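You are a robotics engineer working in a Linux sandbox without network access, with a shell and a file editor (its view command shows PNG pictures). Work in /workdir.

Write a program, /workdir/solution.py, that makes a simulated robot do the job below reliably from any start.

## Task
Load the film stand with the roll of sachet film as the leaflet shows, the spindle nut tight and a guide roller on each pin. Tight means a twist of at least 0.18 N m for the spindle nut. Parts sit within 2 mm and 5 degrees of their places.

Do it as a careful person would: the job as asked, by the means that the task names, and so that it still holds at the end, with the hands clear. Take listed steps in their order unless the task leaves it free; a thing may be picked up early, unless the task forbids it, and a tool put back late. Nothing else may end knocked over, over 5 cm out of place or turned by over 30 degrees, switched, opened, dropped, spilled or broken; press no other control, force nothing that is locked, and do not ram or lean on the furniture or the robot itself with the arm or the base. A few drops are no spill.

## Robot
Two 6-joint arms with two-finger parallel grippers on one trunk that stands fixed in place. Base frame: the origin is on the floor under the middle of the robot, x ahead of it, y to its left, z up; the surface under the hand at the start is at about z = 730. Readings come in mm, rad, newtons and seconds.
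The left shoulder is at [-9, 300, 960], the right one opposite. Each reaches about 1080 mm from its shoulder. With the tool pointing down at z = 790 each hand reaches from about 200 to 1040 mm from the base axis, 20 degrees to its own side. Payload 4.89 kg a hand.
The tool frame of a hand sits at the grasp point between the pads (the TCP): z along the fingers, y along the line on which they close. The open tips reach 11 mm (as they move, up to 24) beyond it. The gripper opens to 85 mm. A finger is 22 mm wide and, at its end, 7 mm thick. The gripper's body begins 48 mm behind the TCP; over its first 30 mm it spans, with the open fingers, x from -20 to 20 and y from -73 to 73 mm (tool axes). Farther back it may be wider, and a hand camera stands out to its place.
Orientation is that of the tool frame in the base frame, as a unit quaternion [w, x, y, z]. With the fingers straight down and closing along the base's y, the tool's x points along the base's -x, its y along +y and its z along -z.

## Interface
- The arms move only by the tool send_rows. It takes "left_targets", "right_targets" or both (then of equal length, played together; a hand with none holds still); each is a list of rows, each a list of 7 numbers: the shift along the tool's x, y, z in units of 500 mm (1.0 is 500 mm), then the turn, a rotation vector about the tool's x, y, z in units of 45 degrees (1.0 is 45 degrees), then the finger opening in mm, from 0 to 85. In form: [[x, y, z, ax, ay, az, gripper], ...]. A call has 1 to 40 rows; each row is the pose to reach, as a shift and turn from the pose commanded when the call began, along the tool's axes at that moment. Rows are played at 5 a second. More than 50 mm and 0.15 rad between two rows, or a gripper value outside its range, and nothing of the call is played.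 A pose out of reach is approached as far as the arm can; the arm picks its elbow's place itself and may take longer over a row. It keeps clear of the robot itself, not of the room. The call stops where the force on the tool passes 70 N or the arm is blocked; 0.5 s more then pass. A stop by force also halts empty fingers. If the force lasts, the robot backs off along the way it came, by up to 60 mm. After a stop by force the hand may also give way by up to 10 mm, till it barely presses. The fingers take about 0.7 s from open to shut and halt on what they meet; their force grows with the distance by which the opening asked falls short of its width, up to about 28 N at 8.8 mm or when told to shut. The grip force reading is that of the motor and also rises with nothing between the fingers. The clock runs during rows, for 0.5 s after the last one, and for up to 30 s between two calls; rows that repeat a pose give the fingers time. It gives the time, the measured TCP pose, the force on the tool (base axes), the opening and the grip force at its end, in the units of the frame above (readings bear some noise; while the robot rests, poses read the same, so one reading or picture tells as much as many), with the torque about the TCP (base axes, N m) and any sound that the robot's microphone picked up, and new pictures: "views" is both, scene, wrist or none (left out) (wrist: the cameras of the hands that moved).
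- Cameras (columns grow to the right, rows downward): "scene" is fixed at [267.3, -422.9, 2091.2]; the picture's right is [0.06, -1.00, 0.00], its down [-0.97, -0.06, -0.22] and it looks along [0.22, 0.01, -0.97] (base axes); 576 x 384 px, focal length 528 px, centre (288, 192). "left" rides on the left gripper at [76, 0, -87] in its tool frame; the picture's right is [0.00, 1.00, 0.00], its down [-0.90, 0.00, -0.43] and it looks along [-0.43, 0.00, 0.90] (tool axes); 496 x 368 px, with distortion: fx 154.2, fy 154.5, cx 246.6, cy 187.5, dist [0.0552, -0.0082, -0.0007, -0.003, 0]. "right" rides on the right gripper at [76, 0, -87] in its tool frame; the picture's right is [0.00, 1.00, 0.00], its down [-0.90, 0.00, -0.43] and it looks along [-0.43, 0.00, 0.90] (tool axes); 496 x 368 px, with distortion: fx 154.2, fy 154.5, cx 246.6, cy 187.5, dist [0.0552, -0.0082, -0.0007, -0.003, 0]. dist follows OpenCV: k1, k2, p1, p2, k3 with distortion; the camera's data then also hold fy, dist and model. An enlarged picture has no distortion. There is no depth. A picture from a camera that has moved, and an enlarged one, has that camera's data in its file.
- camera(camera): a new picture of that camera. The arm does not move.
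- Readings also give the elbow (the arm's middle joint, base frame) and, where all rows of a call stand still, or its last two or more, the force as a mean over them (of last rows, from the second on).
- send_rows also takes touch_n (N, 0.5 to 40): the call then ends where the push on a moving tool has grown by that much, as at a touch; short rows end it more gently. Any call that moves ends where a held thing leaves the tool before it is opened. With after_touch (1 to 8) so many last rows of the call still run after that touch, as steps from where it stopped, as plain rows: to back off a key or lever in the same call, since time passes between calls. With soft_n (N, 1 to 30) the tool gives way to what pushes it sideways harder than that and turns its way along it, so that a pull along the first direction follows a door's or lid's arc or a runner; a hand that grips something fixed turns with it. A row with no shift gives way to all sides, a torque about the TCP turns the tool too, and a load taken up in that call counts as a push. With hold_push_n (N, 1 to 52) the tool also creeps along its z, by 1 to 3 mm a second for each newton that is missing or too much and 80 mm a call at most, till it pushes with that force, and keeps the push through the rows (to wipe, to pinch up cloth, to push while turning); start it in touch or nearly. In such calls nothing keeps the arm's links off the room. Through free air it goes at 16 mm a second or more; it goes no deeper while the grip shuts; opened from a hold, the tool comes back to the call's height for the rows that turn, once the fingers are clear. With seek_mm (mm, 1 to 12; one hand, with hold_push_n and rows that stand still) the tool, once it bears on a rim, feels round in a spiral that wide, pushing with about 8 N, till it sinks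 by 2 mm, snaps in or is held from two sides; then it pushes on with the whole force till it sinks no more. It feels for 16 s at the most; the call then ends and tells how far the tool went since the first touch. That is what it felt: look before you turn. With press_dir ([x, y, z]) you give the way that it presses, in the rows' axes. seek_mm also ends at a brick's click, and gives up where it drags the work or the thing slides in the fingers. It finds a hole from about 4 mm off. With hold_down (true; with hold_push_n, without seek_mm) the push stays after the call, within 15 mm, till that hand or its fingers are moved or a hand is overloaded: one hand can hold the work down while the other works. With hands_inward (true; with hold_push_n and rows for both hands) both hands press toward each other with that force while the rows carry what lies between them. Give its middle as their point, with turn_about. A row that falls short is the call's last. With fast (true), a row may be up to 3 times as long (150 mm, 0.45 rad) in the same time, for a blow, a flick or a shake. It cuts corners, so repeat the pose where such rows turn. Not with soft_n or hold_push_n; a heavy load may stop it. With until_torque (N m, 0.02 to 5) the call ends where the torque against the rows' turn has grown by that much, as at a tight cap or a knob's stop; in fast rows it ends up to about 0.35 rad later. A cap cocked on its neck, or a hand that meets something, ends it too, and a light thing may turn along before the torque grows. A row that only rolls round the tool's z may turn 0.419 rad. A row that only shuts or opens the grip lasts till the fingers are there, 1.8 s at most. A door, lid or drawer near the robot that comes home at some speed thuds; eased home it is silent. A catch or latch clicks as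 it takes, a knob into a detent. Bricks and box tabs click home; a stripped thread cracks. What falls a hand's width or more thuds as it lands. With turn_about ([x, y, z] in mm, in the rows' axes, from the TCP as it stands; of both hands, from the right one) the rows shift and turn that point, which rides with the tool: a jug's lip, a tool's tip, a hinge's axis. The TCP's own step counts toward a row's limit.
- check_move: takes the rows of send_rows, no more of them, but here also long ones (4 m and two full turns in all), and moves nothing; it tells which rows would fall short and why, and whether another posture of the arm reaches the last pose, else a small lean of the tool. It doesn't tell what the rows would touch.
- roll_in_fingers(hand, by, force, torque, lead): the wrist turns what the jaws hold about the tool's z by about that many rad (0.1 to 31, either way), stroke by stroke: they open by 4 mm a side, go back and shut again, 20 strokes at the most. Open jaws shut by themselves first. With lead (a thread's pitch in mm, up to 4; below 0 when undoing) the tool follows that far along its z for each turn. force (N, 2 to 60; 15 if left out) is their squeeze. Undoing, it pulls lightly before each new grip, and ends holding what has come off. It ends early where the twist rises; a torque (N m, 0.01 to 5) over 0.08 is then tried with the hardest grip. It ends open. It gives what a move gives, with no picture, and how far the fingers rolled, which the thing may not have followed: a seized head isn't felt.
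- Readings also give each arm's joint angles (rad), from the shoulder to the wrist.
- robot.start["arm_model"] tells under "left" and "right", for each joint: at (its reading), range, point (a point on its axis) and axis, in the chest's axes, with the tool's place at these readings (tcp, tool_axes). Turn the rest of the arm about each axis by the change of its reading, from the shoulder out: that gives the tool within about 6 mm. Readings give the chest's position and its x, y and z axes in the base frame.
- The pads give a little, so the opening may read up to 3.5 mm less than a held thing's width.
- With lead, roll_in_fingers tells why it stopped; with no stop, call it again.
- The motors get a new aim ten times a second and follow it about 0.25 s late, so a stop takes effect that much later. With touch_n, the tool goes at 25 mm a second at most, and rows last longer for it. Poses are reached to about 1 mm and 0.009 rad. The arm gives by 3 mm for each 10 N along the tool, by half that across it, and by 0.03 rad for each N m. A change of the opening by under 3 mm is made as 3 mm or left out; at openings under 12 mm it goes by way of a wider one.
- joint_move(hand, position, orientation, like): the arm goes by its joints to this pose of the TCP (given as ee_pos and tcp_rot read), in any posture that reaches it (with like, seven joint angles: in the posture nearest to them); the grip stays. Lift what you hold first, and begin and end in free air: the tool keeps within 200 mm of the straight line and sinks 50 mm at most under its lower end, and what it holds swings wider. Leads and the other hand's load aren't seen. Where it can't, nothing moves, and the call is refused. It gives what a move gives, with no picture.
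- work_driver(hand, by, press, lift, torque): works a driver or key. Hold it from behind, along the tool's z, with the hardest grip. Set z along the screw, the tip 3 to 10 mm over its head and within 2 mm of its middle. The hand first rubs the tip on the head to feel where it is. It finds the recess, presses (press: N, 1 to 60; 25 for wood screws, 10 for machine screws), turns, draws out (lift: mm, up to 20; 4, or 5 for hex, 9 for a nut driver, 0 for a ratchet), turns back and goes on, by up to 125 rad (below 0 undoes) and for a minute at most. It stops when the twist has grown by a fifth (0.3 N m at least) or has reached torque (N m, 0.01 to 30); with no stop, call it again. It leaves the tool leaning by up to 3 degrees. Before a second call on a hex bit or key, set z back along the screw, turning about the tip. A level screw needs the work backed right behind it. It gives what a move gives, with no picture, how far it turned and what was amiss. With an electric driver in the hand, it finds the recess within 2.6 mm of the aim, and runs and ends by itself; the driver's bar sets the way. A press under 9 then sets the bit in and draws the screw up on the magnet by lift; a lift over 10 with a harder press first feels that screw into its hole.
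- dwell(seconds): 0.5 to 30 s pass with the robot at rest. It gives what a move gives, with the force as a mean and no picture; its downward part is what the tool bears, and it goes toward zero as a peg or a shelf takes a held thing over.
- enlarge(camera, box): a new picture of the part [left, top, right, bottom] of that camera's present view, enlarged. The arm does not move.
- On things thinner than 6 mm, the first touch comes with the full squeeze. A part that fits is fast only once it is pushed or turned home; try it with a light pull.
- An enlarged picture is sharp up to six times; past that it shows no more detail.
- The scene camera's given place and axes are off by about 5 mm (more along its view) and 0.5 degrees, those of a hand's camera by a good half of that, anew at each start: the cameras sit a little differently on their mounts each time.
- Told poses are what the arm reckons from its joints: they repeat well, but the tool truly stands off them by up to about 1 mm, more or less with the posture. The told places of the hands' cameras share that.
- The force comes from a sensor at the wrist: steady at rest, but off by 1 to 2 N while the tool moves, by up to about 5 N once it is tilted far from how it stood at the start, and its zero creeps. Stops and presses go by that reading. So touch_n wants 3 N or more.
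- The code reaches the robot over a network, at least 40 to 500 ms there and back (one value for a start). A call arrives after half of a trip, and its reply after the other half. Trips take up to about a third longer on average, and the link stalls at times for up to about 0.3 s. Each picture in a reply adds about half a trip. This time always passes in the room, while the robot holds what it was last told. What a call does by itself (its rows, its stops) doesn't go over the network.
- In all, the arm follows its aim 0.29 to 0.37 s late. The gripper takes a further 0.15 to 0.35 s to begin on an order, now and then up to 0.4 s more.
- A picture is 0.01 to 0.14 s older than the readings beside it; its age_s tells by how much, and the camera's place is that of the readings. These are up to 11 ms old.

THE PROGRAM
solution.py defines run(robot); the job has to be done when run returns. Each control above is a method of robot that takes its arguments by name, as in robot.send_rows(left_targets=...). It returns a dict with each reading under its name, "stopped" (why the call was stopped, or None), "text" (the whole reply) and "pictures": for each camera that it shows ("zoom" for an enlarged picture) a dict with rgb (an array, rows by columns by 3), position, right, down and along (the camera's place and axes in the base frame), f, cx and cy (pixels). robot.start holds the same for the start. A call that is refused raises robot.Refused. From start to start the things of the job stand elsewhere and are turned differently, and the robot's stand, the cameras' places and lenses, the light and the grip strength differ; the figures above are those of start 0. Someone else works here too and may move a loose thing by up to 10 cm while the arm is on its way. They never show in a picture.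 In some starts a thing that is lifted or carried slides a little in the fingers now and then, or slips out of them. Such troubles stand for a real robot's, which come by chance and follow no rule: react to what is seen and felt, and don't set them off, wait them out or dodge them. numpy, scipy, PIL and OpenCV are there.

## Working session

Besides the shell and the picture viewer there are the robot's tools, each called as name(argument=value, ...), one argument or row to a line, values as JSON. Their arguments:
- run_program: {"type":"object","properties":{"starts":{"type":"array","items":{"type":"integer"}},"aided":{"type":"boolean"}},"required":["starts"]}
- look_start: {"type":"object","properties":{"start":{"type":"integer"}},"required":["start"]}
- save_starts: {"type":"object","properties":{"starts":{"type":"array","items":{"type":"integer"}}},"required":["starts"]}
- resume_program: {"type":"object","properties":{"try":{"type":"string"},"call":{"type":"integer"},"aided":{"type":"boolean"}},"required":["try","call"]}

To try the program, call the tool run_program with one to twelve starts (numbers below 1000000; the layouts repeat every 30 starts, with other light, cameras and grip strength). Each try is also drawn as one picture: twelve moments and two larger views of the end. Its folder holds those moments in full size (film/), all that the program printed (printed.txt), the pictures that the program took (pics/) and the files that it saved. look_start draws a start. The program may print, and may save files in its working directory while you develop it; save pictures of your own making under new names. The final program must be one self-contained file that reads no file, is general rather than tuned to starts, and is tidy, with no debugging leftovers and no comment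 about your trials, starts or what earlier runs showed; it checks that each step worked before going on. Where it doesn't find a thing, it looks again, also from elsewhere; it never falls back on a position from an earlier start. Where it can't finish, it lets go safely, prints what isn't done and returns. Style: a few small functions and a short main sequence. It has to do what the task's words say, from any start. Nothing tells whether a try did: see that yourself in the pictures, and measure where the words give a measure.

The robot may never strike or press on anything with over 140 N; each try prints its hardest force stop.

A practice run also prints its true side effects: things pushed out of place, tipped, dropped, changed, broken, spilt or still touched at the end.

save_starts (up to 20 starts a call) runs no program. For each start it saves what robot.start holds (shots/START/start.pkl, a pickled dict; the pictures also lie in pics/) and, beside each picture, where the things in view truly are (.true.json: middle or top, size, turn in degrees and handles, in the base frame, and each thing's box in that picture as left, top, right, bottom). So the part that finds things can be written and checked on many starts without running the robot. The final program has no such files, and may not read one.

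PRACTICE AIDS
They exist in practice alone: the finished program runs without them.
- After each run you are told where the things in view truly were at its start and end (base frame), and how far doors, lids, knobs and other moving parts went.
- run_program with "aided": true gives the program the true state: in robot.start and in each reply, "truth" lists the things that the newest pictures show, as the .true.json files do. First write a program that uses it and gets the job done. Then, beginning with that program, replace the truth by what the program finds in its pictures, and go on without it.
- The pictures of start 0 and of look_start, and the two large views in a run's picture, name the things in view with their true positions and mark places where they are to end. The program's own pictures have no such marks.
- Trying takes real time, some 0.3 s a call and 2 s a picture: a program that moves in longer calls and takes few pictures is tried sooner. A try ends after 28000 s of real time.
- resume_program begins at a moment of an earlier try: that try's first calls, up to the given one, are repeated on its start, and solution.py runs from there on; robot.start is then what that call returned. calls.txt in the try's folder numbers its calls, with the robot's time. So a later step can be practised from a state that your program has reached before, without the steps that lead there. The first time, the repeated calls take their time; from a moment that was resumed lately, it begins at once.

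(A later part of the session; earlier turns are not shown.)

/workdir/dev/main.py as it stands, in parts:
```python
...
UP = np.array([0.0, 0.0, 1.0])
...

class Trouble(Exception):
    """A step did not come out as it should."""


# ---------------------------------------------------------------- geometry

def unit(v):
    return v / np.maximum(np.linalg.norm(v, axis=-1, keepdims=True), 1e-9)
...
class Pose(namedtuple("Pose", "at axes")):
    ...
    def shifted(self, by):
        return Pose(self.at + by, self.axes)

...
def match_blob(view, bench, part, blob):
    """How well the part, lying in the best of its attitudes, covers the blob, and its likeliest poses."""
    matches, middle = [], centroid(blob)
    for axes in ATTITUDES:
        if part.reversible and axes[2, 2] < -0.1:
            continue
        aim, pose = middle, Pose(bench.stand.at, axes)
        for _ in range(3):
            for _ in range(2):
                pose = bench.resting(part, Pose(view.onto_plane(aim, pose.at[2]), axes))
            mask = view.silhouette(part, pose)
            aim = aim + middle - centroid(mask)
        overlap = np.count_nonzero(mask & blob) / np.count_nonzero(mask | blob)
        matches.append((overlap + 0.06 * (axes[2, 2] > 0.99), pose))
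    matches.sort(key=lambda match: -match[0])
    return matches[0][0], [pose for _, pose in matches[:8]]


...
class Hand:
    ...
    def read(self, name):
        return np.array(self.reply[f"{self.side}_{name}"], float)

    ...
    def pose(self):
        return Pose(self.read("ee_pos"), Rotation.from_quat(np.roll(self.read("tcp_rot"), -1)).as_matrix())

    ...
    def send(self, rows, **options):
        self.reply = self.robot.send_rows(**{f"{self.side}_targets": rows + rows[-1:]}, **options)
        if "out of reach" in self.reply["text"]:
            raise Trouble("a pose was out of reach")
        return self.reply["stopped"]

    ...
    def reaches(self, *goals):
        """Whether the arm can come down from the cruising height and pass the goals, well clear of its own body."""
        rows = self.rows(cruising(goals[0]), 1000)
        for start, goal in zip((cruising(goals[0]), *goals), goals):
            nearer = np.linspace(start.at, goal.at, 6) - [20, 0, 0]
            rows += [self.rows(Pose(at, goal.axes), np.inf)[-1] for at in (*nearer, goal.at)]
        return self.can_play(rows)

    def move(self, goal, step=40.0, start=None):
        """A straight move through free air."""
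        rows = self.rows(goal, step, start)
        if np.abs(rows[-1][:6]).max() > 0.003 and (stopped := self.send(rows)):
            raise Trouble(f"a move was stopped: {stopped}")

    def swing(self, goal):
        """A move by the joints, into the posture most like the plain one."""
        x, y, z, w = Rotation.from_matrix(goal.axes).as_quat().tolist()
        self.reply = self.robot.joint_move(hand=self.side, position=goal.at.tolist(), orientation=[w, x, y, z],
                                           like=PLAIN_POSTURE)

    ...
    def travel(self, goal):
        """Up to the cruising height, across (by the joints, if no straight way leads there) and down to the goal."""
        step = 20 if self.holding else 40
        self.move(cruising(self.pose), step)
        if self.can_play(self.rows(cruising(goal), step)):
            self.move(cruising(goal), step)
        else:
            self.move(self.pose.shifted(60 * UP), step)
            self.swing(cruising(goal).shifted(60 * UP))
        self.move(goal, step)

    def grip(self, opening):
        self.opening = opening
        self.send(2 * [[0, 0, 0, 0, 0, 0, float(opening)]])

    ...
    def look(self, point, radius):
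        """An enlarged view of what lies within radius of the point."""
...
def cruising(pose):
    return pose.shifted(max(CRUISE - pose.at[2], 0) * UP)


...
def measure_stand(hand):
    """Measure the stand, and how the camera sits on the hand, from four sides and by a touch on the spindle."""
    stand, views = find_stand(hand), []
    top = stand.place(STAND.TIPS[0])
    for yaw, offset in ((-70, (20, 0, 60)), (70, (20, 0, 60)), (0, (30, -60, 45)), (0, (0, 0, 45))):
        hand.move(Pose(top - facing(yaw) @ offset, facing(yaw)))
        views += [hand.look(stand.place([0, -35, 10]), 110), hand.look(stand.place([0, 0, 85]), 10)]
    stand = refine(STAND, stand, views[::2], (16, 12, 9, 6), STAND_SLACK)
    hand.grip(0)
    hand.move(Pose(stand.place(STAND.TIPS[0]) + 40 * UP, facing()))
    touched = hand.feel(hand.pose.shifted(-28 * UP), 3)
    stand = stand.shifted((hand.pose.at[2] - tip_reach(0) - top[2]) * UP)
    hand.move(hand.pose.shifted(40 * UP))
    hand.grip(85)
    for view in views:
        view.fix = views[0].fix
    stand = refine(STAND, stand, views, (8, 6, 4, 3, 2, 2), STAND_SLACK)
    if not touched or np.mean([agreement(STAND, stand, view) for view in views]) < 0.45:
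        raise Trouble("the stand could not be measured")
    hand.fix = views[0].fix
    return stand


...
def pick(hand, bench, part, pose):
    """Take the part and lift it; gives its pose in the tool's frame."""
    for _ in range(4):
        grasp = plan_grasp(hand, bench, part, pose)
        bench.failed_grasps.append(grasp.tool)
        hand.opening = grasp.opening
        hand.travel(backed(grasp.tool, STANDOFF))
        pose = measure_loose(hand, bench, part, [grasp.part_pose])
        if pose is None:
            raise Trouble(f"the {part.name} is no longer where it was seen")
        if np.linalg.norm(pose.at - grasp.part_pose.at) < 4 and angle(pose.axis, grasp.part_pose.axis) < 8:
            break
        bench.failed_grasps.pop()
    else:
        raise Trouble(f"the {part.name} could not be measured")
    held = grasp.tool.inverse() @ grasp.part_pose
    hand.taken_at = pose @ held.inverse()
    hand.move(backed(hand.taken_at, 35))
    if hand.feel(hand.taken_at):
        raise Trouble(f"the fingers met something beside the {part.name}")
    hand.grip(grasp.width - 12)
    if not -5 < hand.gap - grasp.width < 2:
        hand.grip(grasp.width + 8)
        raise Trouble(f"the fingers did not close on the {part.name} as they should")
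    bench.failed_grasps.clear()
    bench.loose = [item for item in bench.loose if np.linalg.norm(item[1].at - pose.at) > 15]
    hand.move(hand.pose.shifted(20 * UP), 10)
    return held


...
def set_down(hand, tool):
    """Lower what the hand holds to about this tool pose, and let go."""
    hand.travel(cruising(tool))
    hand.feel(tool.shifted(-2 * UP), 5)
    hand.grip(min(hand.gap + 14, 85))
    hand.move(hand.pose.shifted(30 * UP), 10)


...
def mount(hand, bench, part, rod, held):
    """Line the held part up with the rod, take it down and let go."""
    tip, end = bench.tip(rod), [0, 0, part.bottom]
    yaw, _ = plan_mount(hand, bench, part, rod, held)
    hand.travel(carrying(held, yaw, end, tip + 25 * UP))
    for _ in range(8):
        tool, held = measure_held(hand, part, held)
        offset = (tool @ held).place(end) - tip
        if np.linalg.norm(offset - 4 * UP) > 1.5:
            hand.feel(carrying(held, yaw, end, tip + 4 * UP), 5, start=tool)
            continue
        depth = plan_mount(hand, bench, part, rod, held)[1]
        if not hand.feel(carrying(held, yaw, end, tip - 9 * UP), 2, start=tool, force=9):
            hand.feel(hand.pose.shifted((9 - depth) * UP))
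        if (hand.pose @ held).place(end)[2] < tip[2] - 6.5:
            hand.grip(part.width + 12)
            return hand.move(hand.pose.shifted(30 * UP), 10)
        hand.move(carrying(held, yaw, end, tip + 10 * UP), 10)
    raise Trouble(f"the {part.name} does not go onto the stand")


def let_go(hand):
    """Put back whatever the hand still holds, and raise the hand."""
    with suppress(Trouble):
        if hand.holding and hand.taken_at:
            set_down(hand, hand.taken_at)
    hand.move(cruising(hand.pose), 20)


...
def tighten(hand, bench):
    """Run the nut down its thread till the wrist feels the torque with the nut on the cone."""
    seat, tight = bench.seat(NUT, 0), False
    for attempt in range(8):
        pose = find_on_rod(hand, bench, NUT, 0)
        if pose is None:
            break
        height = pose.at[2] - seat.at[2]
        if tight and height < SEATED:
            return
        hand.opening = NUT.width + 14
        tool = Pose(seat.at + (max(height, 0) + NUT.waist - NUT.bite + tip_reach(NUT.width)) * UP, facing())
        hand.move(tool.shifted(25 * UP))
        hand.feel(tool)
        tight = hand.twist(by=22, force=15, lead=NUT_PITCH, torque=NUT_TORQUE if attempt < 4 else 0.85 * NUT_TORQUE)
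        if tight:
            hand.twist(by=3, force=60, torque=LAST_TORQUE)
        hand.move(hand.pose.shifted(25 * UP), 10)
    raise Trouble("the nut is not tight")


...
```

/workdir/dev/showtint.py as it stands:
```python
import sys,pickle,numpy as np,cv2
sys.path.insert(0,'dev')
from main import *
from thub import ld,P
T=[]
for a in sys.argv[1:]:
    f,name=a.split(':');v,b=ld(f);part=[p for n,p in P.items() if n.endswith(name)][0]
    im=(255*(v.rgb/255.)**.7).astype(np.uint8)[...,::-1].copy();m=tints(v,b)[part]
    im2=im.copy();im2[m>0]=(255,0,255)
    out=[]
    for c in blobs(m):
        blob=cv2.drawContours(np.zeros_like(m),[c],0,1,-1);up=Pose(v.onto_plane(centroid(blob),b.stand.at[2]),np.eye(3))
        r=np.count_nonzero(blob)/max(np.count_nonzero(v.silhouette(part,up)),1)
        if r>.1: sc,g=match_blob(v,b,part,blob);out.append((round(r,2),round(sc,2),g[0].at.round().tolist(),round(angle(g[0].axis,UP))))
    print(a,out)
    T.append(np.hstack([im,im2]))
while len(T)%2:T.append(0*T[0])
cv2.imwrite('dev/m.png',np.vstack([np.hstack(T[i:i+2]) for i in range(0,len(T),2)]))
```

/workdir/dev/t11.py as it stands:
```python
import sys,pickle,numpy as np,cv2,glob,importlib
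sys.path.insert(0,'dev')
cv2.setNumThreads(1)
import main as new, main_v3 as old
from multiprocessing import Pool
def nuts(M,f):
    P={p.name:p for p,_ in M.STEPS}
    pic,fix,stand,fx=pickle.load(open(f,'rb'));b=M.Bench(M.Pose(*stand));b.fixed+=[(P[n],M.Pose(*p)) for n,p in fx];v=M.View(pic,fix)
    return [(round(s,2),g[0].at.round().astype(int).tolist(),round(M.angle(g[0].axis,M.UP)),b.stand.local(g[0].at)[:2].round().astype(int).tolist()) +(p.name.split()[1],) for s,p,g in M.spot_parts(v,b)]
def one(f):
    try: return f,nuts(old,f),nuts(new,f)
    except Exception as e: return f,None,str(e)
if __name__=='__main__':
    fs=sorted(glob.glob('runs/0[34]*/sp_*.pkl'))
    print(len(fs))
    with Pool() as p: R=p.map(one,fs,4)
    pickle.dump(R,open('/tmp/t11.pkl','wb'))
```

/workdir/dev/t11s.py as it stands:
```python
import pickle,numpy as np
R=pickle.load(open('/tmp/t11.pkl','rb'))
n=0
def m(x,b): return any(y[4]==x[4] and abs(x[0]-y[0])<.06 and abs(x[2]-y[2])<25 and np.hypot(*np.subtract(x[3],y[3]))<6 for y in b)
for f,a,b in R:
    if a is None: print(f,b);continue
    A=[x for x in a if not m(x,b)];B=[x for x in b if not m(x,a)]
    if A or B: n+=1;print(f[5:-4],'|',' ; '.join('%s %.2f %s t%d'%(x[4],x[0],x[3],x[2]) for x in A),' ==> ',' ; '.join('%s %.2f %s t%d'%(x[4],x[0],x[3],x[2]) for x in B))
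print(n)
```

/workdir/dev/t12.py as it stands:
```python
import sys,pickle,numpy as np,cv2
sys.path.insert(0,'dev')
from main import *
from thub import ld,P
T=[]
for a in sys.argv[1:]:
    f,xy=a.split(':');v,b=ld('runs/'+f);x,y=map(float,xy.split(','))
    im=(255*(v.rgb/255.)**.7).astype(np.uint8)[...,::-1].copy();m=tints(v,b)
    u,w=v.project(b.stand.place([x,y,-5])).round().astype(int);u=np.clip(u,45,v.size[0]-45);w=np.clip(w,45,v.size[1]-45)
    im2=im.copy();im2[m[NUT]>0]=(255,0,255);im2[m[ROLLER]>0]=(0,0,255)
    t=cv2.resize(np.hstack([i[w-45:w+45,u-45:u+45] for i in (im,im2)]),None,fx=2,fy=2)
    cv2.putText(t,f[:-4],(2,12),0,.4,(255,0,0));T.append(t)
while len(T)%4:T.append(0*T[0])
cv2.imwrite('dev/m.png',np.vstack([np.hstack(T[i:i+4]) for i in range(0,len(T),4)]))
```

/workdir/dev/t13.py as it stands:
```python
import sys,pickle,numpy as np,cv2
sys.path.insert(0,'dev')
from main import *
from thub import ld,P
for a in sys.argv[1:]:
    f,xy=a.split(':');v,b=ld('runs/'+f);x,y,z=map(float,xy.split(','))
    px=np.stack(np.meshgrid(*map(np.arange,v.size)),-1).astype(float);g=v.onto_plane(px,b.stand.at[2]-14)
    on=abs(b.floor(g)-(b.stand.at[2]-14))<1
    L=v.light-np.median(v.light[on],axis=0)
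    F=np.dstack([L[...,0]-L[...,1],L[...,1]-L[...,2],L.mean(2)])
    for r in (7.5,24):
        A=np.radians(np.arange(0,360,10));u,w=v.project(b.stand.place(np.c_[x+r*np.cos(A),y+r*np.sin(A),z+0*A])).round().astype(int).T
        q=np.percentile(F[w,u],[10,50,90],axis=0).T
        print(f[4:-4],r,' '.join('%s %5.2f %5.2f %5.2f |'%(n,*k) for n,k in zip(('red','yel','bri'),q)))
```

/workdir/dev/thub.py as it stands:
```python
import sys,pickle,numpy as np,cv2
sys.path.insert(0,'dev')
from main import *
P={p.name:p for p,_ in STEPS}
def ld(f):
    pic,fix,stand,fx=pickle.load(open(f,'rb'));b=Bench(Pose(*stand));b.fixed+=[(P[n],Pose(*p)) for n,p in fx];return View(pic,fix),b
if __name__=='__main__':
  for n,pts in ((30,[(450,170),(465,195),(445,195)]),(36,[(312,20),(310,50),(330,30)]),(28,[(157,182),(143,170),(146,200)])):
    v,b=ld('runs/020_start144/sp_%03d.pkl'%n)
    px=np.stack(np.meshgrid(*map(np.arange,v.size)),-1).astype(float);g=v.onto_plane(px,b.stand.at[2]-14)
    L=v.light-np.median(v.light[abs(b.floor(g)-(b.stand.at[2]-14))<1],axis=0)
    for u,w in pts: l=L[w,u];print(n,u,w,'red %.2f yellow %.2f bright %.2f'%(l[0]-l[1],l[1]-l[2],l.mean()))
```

View /workdir/dev/m.png

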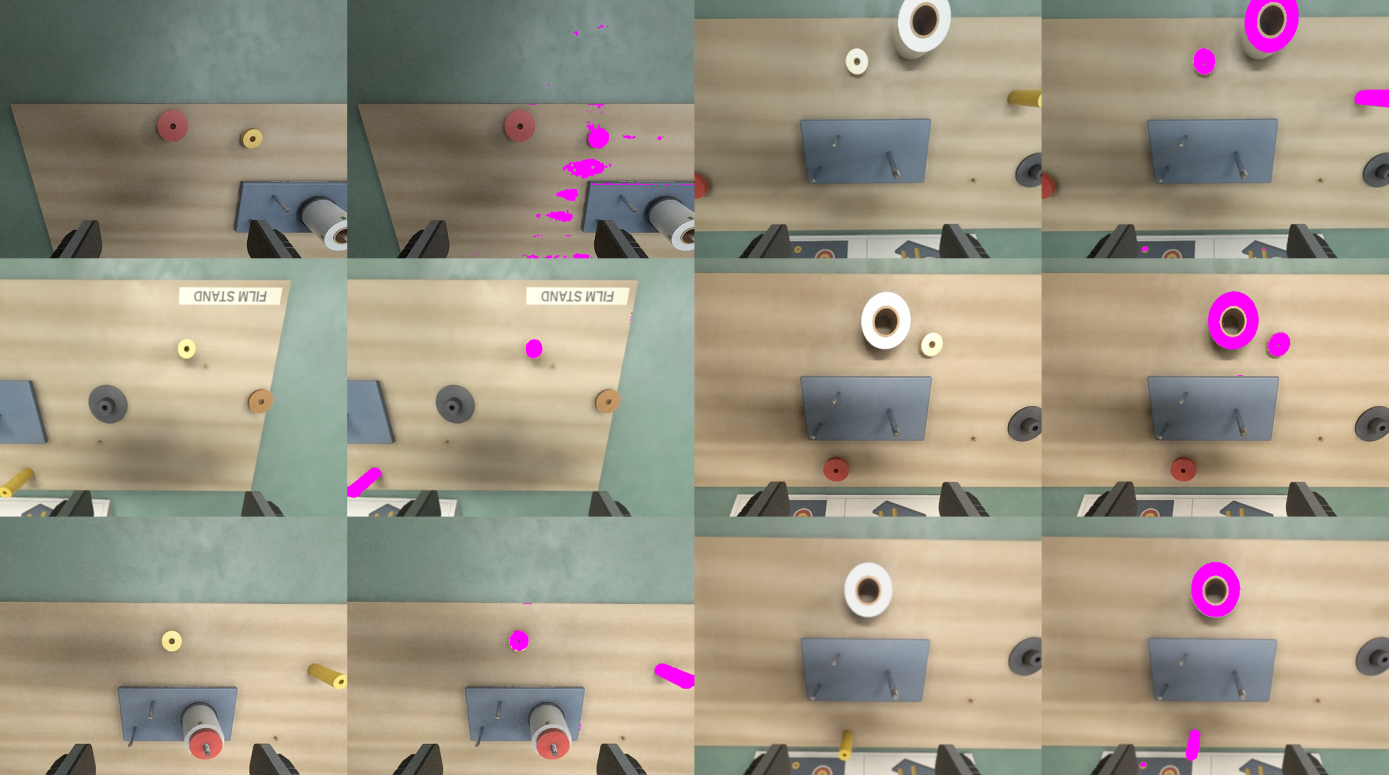

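```bash
cd /workdir && cat > /tmp/e.py <<'EOF'
import sys;sys.path.insert(0,'dev');from ed import Ed; rep=Ed()
rep('''    glint = (cv2.morphologyEx(bright, cv2.MORPH_TOPHAT, np.ones((41, 41))) > 0.16) & (bright > 0.1) & (red < -0.05)
''','''    contrast = cv2.morphologyEx(bright, cv2.MORPH_TOPHAT, np.ones((41, 41)))
    glint = (red < -0.05) & (bright > 0.1) & (contrast + yellow.clip(0) > 0.3)
''')
EOF
python3 /tmp/e.py
export OMP_NUM_THREADS=1 OPENBLAS_NUM_THREADS=1; time timeout 570 python3 dev/t11.py; python3 dev/t11s.py
```

```text
466
030_start200/sp_002 |   ==>  roller 0.95 [-92, 283] t0
030_start200/sp_014 |   ==>  roller 0.95 [-93, 282] t0
030_start201/sp_016 | roller 0.92 [0, -262] t0  ==>  nut 0.97 [-4, -260] t0
030_start201/sp_022 |   ==>  nut 1.01 [-5, -260] t0
030_start201/sp_044 | nut 0.84 [-153, 283] t90  ==>  
030_start203/sp_001 | roller 0.79 [-114, 55] t0  ==>  roller 0.98 [-115, 57] t0
030_start203/sp_002 | nut 0.74 [-151, 383] t90  ==>  
030_start203/sp_003 | nut 0.71 [-154, 385] t90  ==>  
030_start203/sp_012 | roller 0.76 [-114, 55] t0  ==>  roller 0.97 [-115, 57] t0
030_start203/sp_034 | roller 0.75 [-113, 55] t0  ==>  roller 0.97 [-115, 57] t0
030_start203/sp_035 |   ==>  nut 0.99 [-10, -200] t0 ; nut 0.58 [-46, -69] t65
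030_start203/sp_043 | roller 0.74 [-114, 55] t0  ==>  roller 0.96 [-115, 57] t0
030_start203/sp_056 | nut 0.87 [-153, 281] t90  ==>  
030_start204/sp_001 |   ==>  nut 0.99 [-131, 101] t0
030_start204/sp_016 |   ==>  nut 0.98 [-130, 102] t0
030_start209/sp_002 | nut 0.56 [-149, 286] t90  ==>  
030_start213/sp_001 |   ==>  nut 1.01 [-155, -68] t0
030_start213/sp_002 | nut 0.85 [-153, -74] t90  ==>  nut 1.01 [-155, -68] t0
030_start213/sp_008 |   ==>  nut 1.00 [-155, -68] t0
030_start213/sp_018 |   ==>  nut 0.61 [8, 56] t42
030_start213/sp_024 | nut 0.77 [-159, -64] t90  ==>  nut 1.03 [-155, -68] t0
030_start218/sp_026 |   ==>  roller 0.81 [-95, 6] t42
030_start218/sp_043 |   ==>  nut 1.03 [-141, -231] t0
030_start219/sp_041 | nut 0.75 [-111, -289] t90  ==>  nut 1.02 [-112, -283] t0
030_start219/sp_077 | nut 0.62 [-158, 326] t65  ==>  
033_start144/sp_006 |   ==>  nut 1.02 [-131, 102] t0
033_start144/sp_016 |   ==>  nut 0.66 [-36, -94] t90
033_start144/sp_026 | nut 0.52 [-158, 296] t65  ==>  
034_start248/sp_035 | nut 0.50 [-141, -241] t65  ==>  nut 0.99 [-141, -231] t0
034_start251/sp_001 | nut 0.80 [-123, -41] t90  ==>  nut 1.02 [-121, -45] t0
034_start251/sp_003 |   ==>  roller 0.85 [-146, 20] t42
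034_start251/sp_017 | nut 0.79 [-154, 281] t90  ==>  
034_start254/sp_011 | nut 0.83 [-169, 285] t90  ==>  
034_start265/sp_049 | roller 0.86 [-76, 263] t0  ==>  roller 0.95 [-77, 263] t0
034_start267/sp_002 | nut 0.68 [-154, 290] t90  ==>  
034_start271/sp_001 |   ==>  nut 0.72 [130, -135] t90
034_start271/sp_002 | roller 0.78 [-126, 174] t0 ; nut 0.63 [-150, 378] t90 ; nut 0.56 [-150, 297] t90  ==>  roller 0.90 [-127, 174] t0
034_start271/sp_003 | nut 0.65 [-154, 383] t90 ; nut 0.61 [-155, 294] t90  ==>  
034_start271/sp_017 |   ==>  nut 0.70 [130, -134] t90
034_start271/sp_018 | roller 0.82 [-126, 174] t0  ==>  roller 0.97 [-127, 173] t0
034_start271/sp_027 | roller 0.80 [-126, 174] t0  ==>  roller 0.97 [-127, 173] t0
034_start272/sp_001 | nut 0.67 [-95, 50] t90  ==>  nut 0.94 [-90, 54] t0
034_start272/sp_033 | roller 0.85 [-133, 273] t0  ==>  nut 0.90 [-133, 277] t90
040_start201/sp_016 | roller 0.85 [0, -263] t0 ; nut 0.85 [-2, -265] t90  ==>  nut 0.98 [-5, -260] t20
040_start201/sp_032 |   ==>  nut 1.01 [-5, -260] t0
040_start201/sp_053 | nut 0.87 [-153, 282] t90  ==>  
040_start228/sp_051 | nut 0.60 [-155, 390] t90  ==>  
040_start94/sp_002 |   ==>  roller 0.97 [-98, 252] t0
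040_start94/sp_009 |   ==>  roller 0.94 [-98, 253] t0
040_start94/sp_024 |   ==>  roller 0.96 [-98, 253] t0
040_start94/sp_052 |   ==>  roller 0.97 [-98, 253] t0
048_start3071/sp_002 |   ==>  roll 0.51 [156, 157] t42
048_start3071/sp_003 |   ==>  roller 0.76 [-145, 21] t42
048_start3071/sp_017 | nut 0.79 [-154, 280] t90  ==>  
048_start3071/sp_031 | nut 0.62 [-116, -46] t90  ==>  nut 0.93 [-121, -44] t0
048_start3071/sp_039 | nut 0.62 [-116, -48] t90  ==>  nut 0.97 [-120, -45] t0
048_start3071/sp_048 |   ==>  roller 0.80 [-38, -76] t0
048_start3071/sp_052 | nut 0.70 [-117, -45] t90  ==>  nut 0.95 [-120, -45] t0
048_start3071/sp_054 | nut 0.79 [-119, -47] t90  ==>  nut 1.01 [-120, -45] t0
048_start3071/sp_058 | nut 0.63 [-158, 292] t65  ==>  
048_start3071/sp_060 | nut 0.73 [-154, 385] t90 ; nut 0.65 [-154, 289] t90  ==>  
048_start3071/sp_065 | nut 0.66 [-116, -46] t90  ==>  nut 0.96 [-120, -44] t0
048_start3071/sp_078 |   ==>  nut 0.80 [-38, -70] t90
048_start3071/sp_082 | nut 0.77 [-120, -45] t65  ==>  nut 0.98 [-120, -45] t0
64
real	4m59.195s
user	9m41.940s
sys	0m5.239s
```

```bash
cd /workdir && python3 dev/t13.py 048_start3071/sp_048.pkl:-38,-76,0 048_start3071/sp_078.pkl:-38,-70,0 033_start144/sp_016.pkl:-36,-94,0 030_start213/sp_018.pkl:8,56,0 034_start271/sp_001.pkl:130,-135,-8; python3 dev/t12.py 048_start3071/sp_048.pkl:-38,-76 048_start3071/sp_078.pkl:-38,-70 033_start144/sp_016.pkl:-36,-94 030_start213/sp_018.pkl:8,56 034_start271/sp_001.pkl:130,-135 030_start203/sp_035.pkl:-46,-69 034_start272/sp_033.pkl:-133,277 030_start218/sp_026.pkl:-95,6
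```

```text
start3071/sp_048 7.5 red -0.24 -0.22 -0.21 | yel -0.36 -0.35 -0.34 | bri  0.10  0.16  0.18 |
start3071/sp_048 24 red -0.25 -0.22 -0.03 | yel -0.36 -0.34 -0.07 | bri -0.51  0.12  0.20 |
start3071/sp_078 7.5 red -0.23 -0.22 -0.21 | yel -0.36 -0.35 -0.33 | bri  0.12  0.16  0.18 |
start3071/sp_078 24 red -0.25 -0.22 -0.03 | yel -0.37 -0.35 -0.11 | bri -1.01  0.11  0.21 |
start144/sp_016 7.5 red -0.23 -0.22 -0.21 | yel -0.32 -0.31 -0.31 | bri  0.09  0.11  0.12 |
start144/sp_016 24 red -0.24 -0.21 -0.03 | yel -0.33 -0.31 -0.03 | bri -0.89  0.07  0.18 |Traceback (most recent call last):
  File "/workdir/dev/t13.py", line 13, in <module>
    q=np.percentile(F[w,u],[10,50,90],axis=0).T
                    ~^^^^^
IndexError: index 496 is out of bounds for axis 1 with size 496
```

View /workdir/dev/m.png

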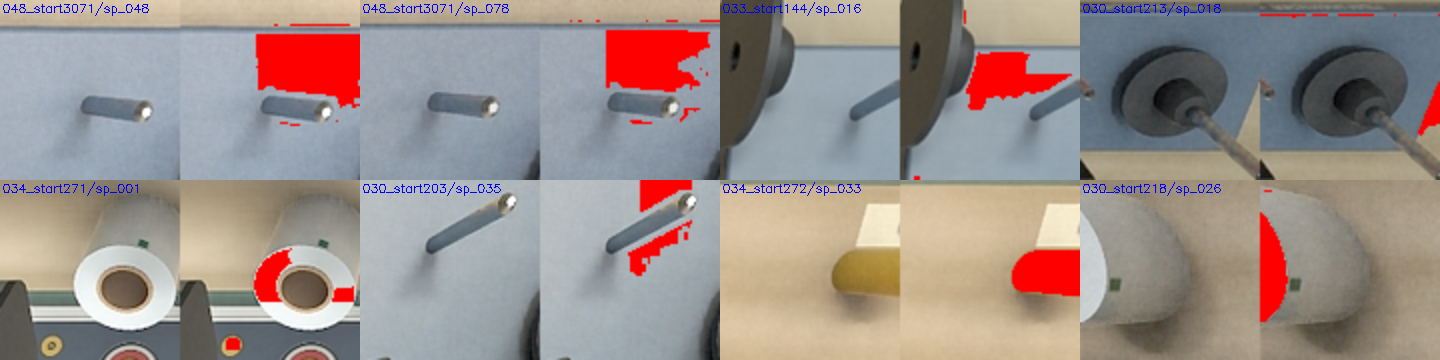

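```bash
cd /workdir && cat > /tmp/e.py <<'EOF'
import sys;sys.path.insert(0,'dev');from ed import Ed; rep=Ed()
rep('''(red < -0.05) & (bright > 0.1) & (contrast''','''(red < -0.05) & (bright + yellow > 0.25) & (contrast''')
rep('''class Trouble(Exception):
    """A step did not come out as it should."""
''','''class Trouble(Exception):
    """A step did not come out as it should."""


class OutOfReach(Trouble):
    """The arm went as far as it could, short of the pose asked."""
''')
rep('''raise Trouble("a pose was out of reach")''','''raise OutOfReach("a pose was out of reach")''')
rep('''    def swing(self, goal):''','''    def rise(self, by=None, step=20.0):
        """Straight up by so much, else to the cruising height; no farther than the arm reaches."""
        with suppress(OutOfReach):
            self.move(self.pose.shifted(by * UP) if by else cruising(self.pose), step)

    def swing(self, goal):''')
rep('''        self.move(cruising(self.pose), step)
''','''        self.rise(step=step)
''')
rep('''            self.move(self.pose.shifted(60 * UP), step)
''','''            self.rise(60, step)
''')
rep('''    hand.move(hand.pose.shifted(40 * UP))
''','''    hand.rise(40)
''')
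rep('''    hand.move(hand.pose.shifted(20 * UP), 10)
''','''    hand.rise(20, 10)
''')
rep('''    hand.grip(min(hand.gap + 14, 85))
    hand.move(hand.pose.shifted(30 * UP), 10)
''','''    hand.grip(min(hand.gap + 14, 85))
    hand.rise(30, 10)
''')
rep('''            return hand.move(hand.pose.shifted(30 * UP), 10)
''','''            return hand.rise(30, 10)
''')
rep('''    hand.move(cruising(hand.pose), 20)
''','''    hand.rise()
''')
rep('''        hand.move(hand.pose.shifted(25 * UP), 10)
''','''        hand.rise(25, 10)
''')
rep('''    matches.sort(key=lambda match: -match[0])
    return matches[0][0], [pose for _, pose in matches[:8]]
''','''    best = sorted(matches, key=lambda match: -match[0])[:7]
    return best[0][0], [pose for _, pose in best + matches[:1]]
''')
rep('''lying in the best of its attitudes, covers the blob, and its likeliest poses."""''','''lying in the best of its attitudes, covers the blob; its likeliest poses and the upright."""''')
EOF
python3 /tmp/e.py; grep -n "its likeliest" dev/main.py | awk '{print length($0)}'; awk 'length>120' dev/main.py
export OMP_NUM_THREADS=1 OPENBLAS_NUM_THREADS=1; time timeout 570 python3 dev/t11.py; python3 dev/t11s.py
```

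```text
122
466
030_start200/sp_002 |   ==>  roller 0.95 [-92, 283] t0
030_start200/sp_014 |   ==>  roller 0.95 [-93, 282] t0
030_start201/sp_016 | roller 0.92 [0, -262] t0  ==>  nut 0.97 [-4, -260] t0
030_start201/sp_022 |   ==>  nut 1.01 [-4, -260] t0
030_start201/sp_044 | nut 0.84 [-153, 283] t90  ==>  
030_start203/sp_001 | roller 0.79 [-114, 55] t0  ==>  roller 0.98 [-115, 57] t0
030_start203/sp_002 | nut 0.74 [-151, 383] t90  ==>  
030_start203/sp_003 | nut 0.71 [-154, 385] t90  ==>  
030_start203/sp_012 | roller 0.76 [-114, 55] t0  ==>  roller 0.97 [-115, 57] t0
030_start203/sp_034 | roller 0.75 [-113, 55] t0  ==>  roller 0.97 [-115, 57] t0
030_start203/sp_035 |   ==>  nut 0.97 [-10, -200] t0
030_start203/sp_043 | roller 0.74 [-114, 55] t0  ==>  roller 0.96 [-115, 57] t0
030_start203/sp_056 | nut 0.87 [-153, 281] t90  ==>  
030_start204/sp_001 |   ==>  nut 0.99 [-131, 101] t0
030_start204/sp_016 |   ==>  nut 0.98 [-130, 102] t0
030_start209/sp_002 | nut 0.56 [-149, 286] t90  ==>  
030_start213/sp_001 |   ==>  nut 1.00 [-155, -68] t0
030_start213/sp_002 | nut 0.85 [-153, -74] t90  ==>  nut 1.02 [-155, -68] t0
030_start213/sp_008 |   ==>  nut 1.01 [-155, -68] t0
030_start213/sp_018 |   ==>  nut 0.56 [9, 59] t140
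030_start213/sp_024 | nut 0.77 [-159, -64] t90  ==>  nut 1.03 [-155, -68] t0
030_start218/sp_043 |   ==>  nut 1.03 [-141, -231] t0
030_start219/sp_041 | nut 0.75 [-111, -289] t90  ==>  nut 1.02 [-112, -283] t0
030_start219/sp_077 | nut 0.62 [-158, 326] t65  ==>  
033_start144/sp_006 |   ==>  nut 1.02 [-131, 102] t0
033_start144/sp_026 | nut 0.52 [-158, 296] t65  ==>  
034_start248/sp_035 | nut 0.50 [-141, -241] t65  ==>  nut 0.99 [-141, -231] t0
034_start251/sp_001 | nut 0.80 [-123, -41] t90  ==>  nut 1.01 [-121, -45] t0
034_start251/sp_017 | nut 0.79 [-154, 281] t90  ==>  
034_start254/sp_011 | nut 0.83 [-169, 285] t90  ==>  
034_start265/sp_049 | roller 0.86 [-76, 263] t0  ==>  roller 0.96 [-76, 263] t0
034_start267/sp_002 | nut 0.68 [-154, 290] t90  ==>  
034_start271/sp_002 | roller 0.78 [-126, 174] t0 ; nut 0.63 [-150, 378] t90 ; nut 0.56 [-150, 297] t90  ==>  roller 0.90 [-127, 174] t0
034_start271/sp_003 | nut 0.65 [-154, 383] t90 ; nut 0.61 [-155, 294] t90  ==>  
034_start271/sp_018 | roller 0.82 [-126, 174] t0  ==>  roller 0.97 [-127, 173] t0
034_start271/sp_027 | roller 0.80 [-126, 174] t0  ==>  roller 0.97 [-127, 173] t0
034_start272/sp_001 | nut 0.67 [-95, 50] t90  ==>  nut 0.91 [-90, 54] t0
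034_start272/sp_033 | roller 0.85 [-133, 273] t0  ==>  nut 0.90 [-133, 277] t90
040_start201/sp_016 | roller 0.85 [0, -263] t0 ; nut 0.85 [-2, -265] t90  ==>  nut 0.97 [-5, -260] t20
040_start201/sp_032 |   ==>  nut 1.01 [-5, -260] t0
040_start201/sp_053 | nut 0.87 [-153, 282] t90  ==>  
040_start228/sp_051 | nut 0.60 [-155, 390] t90  ==>  
040_start94/sp_002 |   ==>  roller 0.98 [-98, 252] t0
040_start94/sp_009 |   ==>  roller 0.95 [-98, 253] t0
040_start94/sp_024 |   ==>  roller 0.98 [-98, 253] t0
040_start94/sp_052 |   ==>  roller 0.98 [-98, 253] t0
048_start3071/sp_001 |   ==>  roller 0.94 [-118, -44] t0
048_start3071/sp_002 |   ==>  roll 0.51 [156, 157] t42
048_start3071/sp_017 | nut 0.79 [-154, 280] t90  ==>  
048_start3071/sp_031 | nut 0.62 [-116, -46] t90  ==>  nut 0.93 [-120, -44] t0
048_start3071/sp_038 | nut 1.00 [-121, -45] t0  ==>  roller 0.94 [-118, -44] t0 ; nut 0.92 [-121, -45] t0
048_start3071/sp_039 | nut 0.62 [-116, -48] t90  ==>  nut 0.97 [-120, -45] t0
048_start3071/sp_052 | nut 0.70 [-117, -45] t90  ==>  nut 0.97 [-120, -45] t0
048_start3071/sp_054 | nut 0.79 [-119, -47] t90  ==>  nut 1.01 [-120, -45] t0
048_start3071/sp_058 | nut 0.63 [-158, 292] t65  ==>  
048_start3071/sp_060 | nut 0.73 [-154, 385] t90 ; nut 0.65 [-154, 289] t90  ==>  
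048_start3071/sp_065 | nut 0.66 [-116, -46] t90  ==>  nut 0.96 [-120, -44] t0
048_start3071/sp_069 | nut 1.01 [-121, -45] t0  ==>  
048_start3071/sp_082 | nut 0.77 [-120, -45] t65  ==>  nut 1.00 [-120, -45] t0
59
real	4m58.106s
user	9m38.046s
sys	0m5.089s
```

```bash
cd /workdir && python3 dev/showtint.py runs/048_start3071/sp_069.pkl:nut runs/048_start3071/sp_038.pkl:nut | sed 's/np.float64//g' | cut -c1-300; python3 dev/t13.py 048_start3071/sp_069.pkl:-121,-45,2 048_start3071/sp_038.pkl:-121,-45,2;  python3 dev/t12.py 048_start3071/sp_069.pkl:-121,-45 048_start3071/sp_038.pkl:-121,-45 048_start3071/sp_001.pkl:-121,-45 048_start3071/sp_031.pkl:-121,-45
```

```text
runs/048_start3071/sp_069.pkl:nut [((0.11), (0.18), [1081.0, -595.0, 737.0], 0), ((0.89), (0.76), [808.0, -240.0, 747.0], 0)]
runs/048_start3071/sp_038.pkl:nut [((0.11), (0.19), [1081.0, -595.0, 737.0], 0), ((0.91), (0.73), [808.0, -241.0, 753.0], 90), ((0.82), (0.92), [764.0, -470.0, 747.0], 0)]
start3071/sp_069 7.5 red -0.14 -0.14 -0.13 | yel -0.24 -0.24 -0.23 | bri  0.36  0.36  0.36 |
start3071/sp_069 24 red -0.02 -0.00  0.01 | yel -0.05 -0.01  0.02 | bri -0.07  0.01  0.15 |
start3071/sp_038 7.5 red -0.11 -0.11 -0.10 | yel -0.22 -0.21 -0.20 | bri  0.46  0.47  0.48 |
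start3071/sp_038 24 red -0.02 -0.00  0.01 | yel -0.05 -0.02  0.01 | bri -0.06 -0.00  0.14 |
```

View /workdir/dev/m.png

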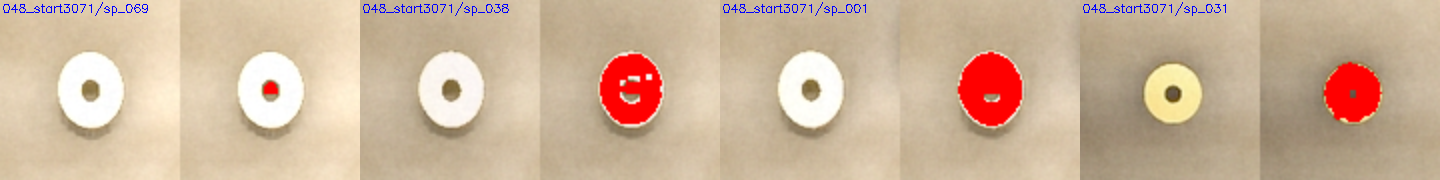

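```bash
cd /workdir && cat > /tmp/e.py <<'EOF'
import sys;sys.path.insert(0,'dev');from ed import Ed; rep=Ed()
rep('''    contrast = cv2.morphologyEx(bright, cv2.MORPH_TOPHAT, np.ones((41, 41)))
    glint = (red < -0.05) & (bright + yellow > 0.25) & (contrast + yellow.clip(0) > 0.3)
    brass = (yellow > 0.25) & (yellow > 1.8 * red) | glint & ~paper
    grey = (red > -0.22) & (red < -0.06) & (yellow < 0.05) & (red + yellow > -0.48)
''','''    contrast = cv2.morphologyEx(bright, cv2.MORPH_TOPHAT, np.ones((41, 41)))
    grey = (red > -0.22) & (red < -0.06) & (yellow < 0.05) & (red + yellow > -0.48)
    white = grey & (yellow < -0.1) & (bright > 0.1)
    glint = (red < -0.05) & (bright + yellow > 0.25) & (contrast + yellow.clip(0) > 0.3)
    brass = (yellow > 0.25) & (yellow > 1.8 * red) | (white | glint) & ~paper
''')
rep('''"""How well the part, lying in the best of its attitudes, covers the blob; its likeliest poses and the upright."""''','''"""How well the part, in the best of its attitudes, covers the blob; its likeliest poses and the upright one."""''')
rep('''    for shift in (0, 40):
''','''    for shift in (0, 35):
''')
rep('''visited.append(lead[0].at if lead else stations.pop(0))''','''visited.append(lead[0].at + [0, shift, 0] if lead else stations.pop(0))''')
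EOF
python3 /tmp/e.py; awk 'length>120' dev/main.py
export OMP_NUM_THREADS=1 OPENBLAS_NUM_THREADS=1; time timeout 570 python3 dev/t11.py; python3 dev/t11s.py
```

```text
466
030_start200/sp_002 |   ==>  roller 0.95 [-92, 283] t0
030_start200/sp_014 |   ==>  roller 0.95 [-93, 282] t0
030_start201/sp_016 | roller 0.92 [0, -262] t0  ==>  nut 0.97 [-4, -260] t0
030_start201/sp_022 |   ==>  nut 1.01 [-4, -260] t0
030_start201/sp_044 | nut 0.84 [-153, 283] t90  ==>  
030_start203/sp_001 | roller 0.79 [-114, 55] t0  ==>  roller 0.98 [-115, 57] t0
030_start203/sp_002 | nut 0.74 [-151, 383] t90  ==>  
030_start203/sp_003 | nut 0.71 [-154, 385] t90  ==>  
030_start203/sp_012 | roller 0.76 [-114, 55] t0  ==>  roller 0.97 [-115, 57] t0
030_start203/sp_034 | roller 0.75 [-113, 55] t0  ==>  roller 0.97 [-115, 57] t0
030_start203/sp_035 |   ==>  nut 0.99 [-10, -200] t0
030_start203/sp_043 | roller 0.74 [-114, 55] t0  ==>  roller 0.96 [-115, 57] t0
030_start203/sp_056 | nut 0.87 [-153, 281] t90  ==>  
030_start204/sp_001 |   ==>  nut 0.99 [-131, 101] t0
030_start204/sp_016 |   ==>  nut 0.98 [-130, 102] t0
030_start209/sp_002 | nut 0.56 [-149, 286] t90  ==>  
030_start213/sp_001 |   ==>  nut 1.00 [-155, -68] t0
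030_start213/sp_002 | nut 0.85 [-153, -74] t90  ==>  nut 1.01 [-155, -68] t0
030_start213/sp_008 |   ==>  nut 1.01 [-155, -68] t0
030_start213/sp_018 |   ==>  nut 0.61 [8, 56] t42
030_start213/sp_024 | nut 0.77 [-159, -64] t90  ==>  nut 1.05 [-155, -68] t0
030_start218/sp_026 |   ==>  roller 0.82 [-95, 6] t42
030_start218/sp_043 |   ==>  nut 1.03 [-141, -231] t0
030_start219/sp_041 | nut 0.75 [-111, -289] t90  ==>  nut 1.02 [-112, -283] t0
030_start219/sp_077 | nut 0.62 [-158, 326] t65  ==>  
033_start144/sp_006 |   ==>  nut 1.02 [-131, 102] t0
033_start144/sp_026 | nut 0.52 [-158, 296] t65  ==>  
034_start248/sp_035 | nut 0.50 [-141, -241] t65  ==>  nut 0.99 [-141, -231] t0
034_start251/sp_001 | nut 0.80 [-123, -41] t90  ==>  nut 1.01 [-121, -45] t0
034_start251/sp_003 |   ==>  roller 0.85 [-146, 20] t42
034_start251/sp_017 | nut 0.79 [-154, 281] t90  ==>  
034_start254/sp_011 | nut 0.83 [-169, 285] t90  ==>  
034_start265/sp_049 | roller 0.86 [-76, 263] t0  ==>  roller 0.96 [-76, 263] t0
034_start267/sp_002 | nut 0.68 [-154, 290] t90  ==>  
034_start271/sp_001 |   ==>  nut 0.71 [130, -135] t90
034_start271/sp_002 | roller 0.78 [-126, 174] t0 ; nut 0.63 [-150, 378] t90 ; nut 0.56 [-150, 297] t90  ==>  roller 0.90 [-127, 174] t0
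034_start271/sp_003 | nut 0.65 [-154, 383] t90 ; nut 0.61 [-155, 294] t90  ==>  
034_start271/sp_017 |   ==>  nut 0.70 [130, -134] t90
034_start271/sp_018 | roller 0.82 [-126, 174] t0  ==>  roller 0.97 [-127, 173] t0
034_start271/sp_027 | roller 0.80 [-126, 174] t0  ==>  roller 0.97 [-127, 173] t0
034_start272/sp_001 | nut 0.67 [-95, 50] t90  ==>  nut 0.92 [-90, 54] t0
034_start272/sp_033 | roller 0.85 [-133, 273] t0  ==>  nut 0.90 [-133, 277] t90
040_start201/sp_016 | roller 0.85 [0, -263] t0 ; nut 0.85 [-2, -265] t90  ==>  nut 0.97 [-5, -260] t20
040_start201/sp_032 |   ==>  nut 1.01 [-5, -260] t0
040_start201/sp_053 | nut 0.87 [-153, 282] t90  ==>  
040_start228/sp_051 | nut 0.60 [-155, 390] t90  ==>  
040_start94/sp_002 |   ==>  roller 0.98 [-98, 252] t0
040_start94/sp_009 |   ==>  roller 0.95 [-98, 253] t0
040_start94/sp_024 |   ==>  roller 0.98 [-98, 253] t0
040_start94/sp_052 |   ==>  roller 0.98 [-98, 253] t0
048_start3071/sp_002 |   ==>  roll 0.51 [156, 157] t42
048_start3071/sp_003 |   ==>  roller 0.76 [-145, 21] t42
048_start3071/sp_017 | nut 0.79 [-154, 280] t90  ==>  
048_start3071/sp_031 | nut 0.62 [-116, -46] t90  ==>  nut 0.93 [-120, -44] t0
048_start3071/sp_039 | nut 0.62 [-116, -48] t90  ==>  nut 0.97 [-120, -45] t0
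048_start3071/sp_052 | nut 0.70 [-117, -45] t90  ==>  nut 0.97 [-120, -45] t0
048_start3071/sp_054 | nut 0.79 [-119, -47] t90  ==>  nut 1.01 [-120, -45] t0
048_start3071/sp_058 | nut 0.63 [-158, 292] t65  ==>  
048_start3071/sp_060 | nut 0.73 [-154, 385] t90 ; nut 0.65 [-154, 289] t90  ==>  
048_start3071/sp_065 | nut 0.66 [-116, -46] t90  ==>  nut 0.96 [-120, -44] t0
048_start3071/sp_082 | nut 0.77 [-120, -45] t65  ==>  nut 1.00 [-120, -45] t0
61
real	4m33.622s
user	8m54.654s
sys	0m4.486s
```

```bash
cd /workdir && cat > /tmp/e.py <<'EOF'
import sys;sys.path.insert(0,'dev');from ed import Ed; rep=Ed()
rep('''        goal = next(filter(self.reaches, goals), None)
        if goal:
            self.travel(goal)
        return self.look(point, radius) if goal else None
''','''        for goal in filter(self.reaches, goals):
            with suppress(OutOfReach):
                self.travel(goal)
                return self.look(point, radius)
        return None
''')
EOF
python3 /tmp/e.py; cat dev/main.py dev/wrap.py > solution.py; python3 -c "import ast;ast.parse(open('solution.py').read())"; cat dev/sum.py
```

```text
import sys,re,glob
for d in sorted(glob.glob('runs/%s_*'%sys.argv[1]),key=lambda d:int(d.split('start')[1])):
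    L=open(d+'/log.txt').read().split('\n');out=[];part=None;plans=0;ch=[]
    for l in L:
        if '] grasp ' in l: part=l.split('] grasp ')[1].split()[1]
        if 'picked' in l: plans=0;ch=[]
        if 'mount plan' in l and 'TROUBLE' not in l: plans+=1
        if ' held ' in l and 'change' in l: ch.append(max(abs(float(x)) for x in l.split('change [')[1].strip(']').split()))
        if 'TROUBLE' in l and 'in load' not in l: out.append('T(%s@%s)'%(l.split(': ',1)[1][:60],l[1:6].strip()))
        if 'heard' in l: out.append('thud')
        if 'stops so far' in l and 'FORCESTOP' not in out: out.append('FORCESTOP')
        if 'on rod' in l and ch:
            m=re.search(r'\[([^\[\]]*)\] tilt',l)
            out.append('%s%s%s z%s'%(part,'' if plans==2 else ' x%d'%(plans-1),' slid%.0f'%max(ch) if max(ch)>2 else '',m.group(1).split()[2] if m else None));ch=[]
        if 'rolled' in l and 'None' not in l: out.append('tight' if 'torque asked' in l else 'ROLL:'+l[15:120])
        if 'SWING' in l: out.append('SWING')
        if 'set down' in l: out.append('setdown')
        if 'TESTDROP' in l: out.append('DROP')
        if 'END' in l: out.append(l[1:6].strip()+'s')
    print(d.split('start')[1],'|',', '.join(out))
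```

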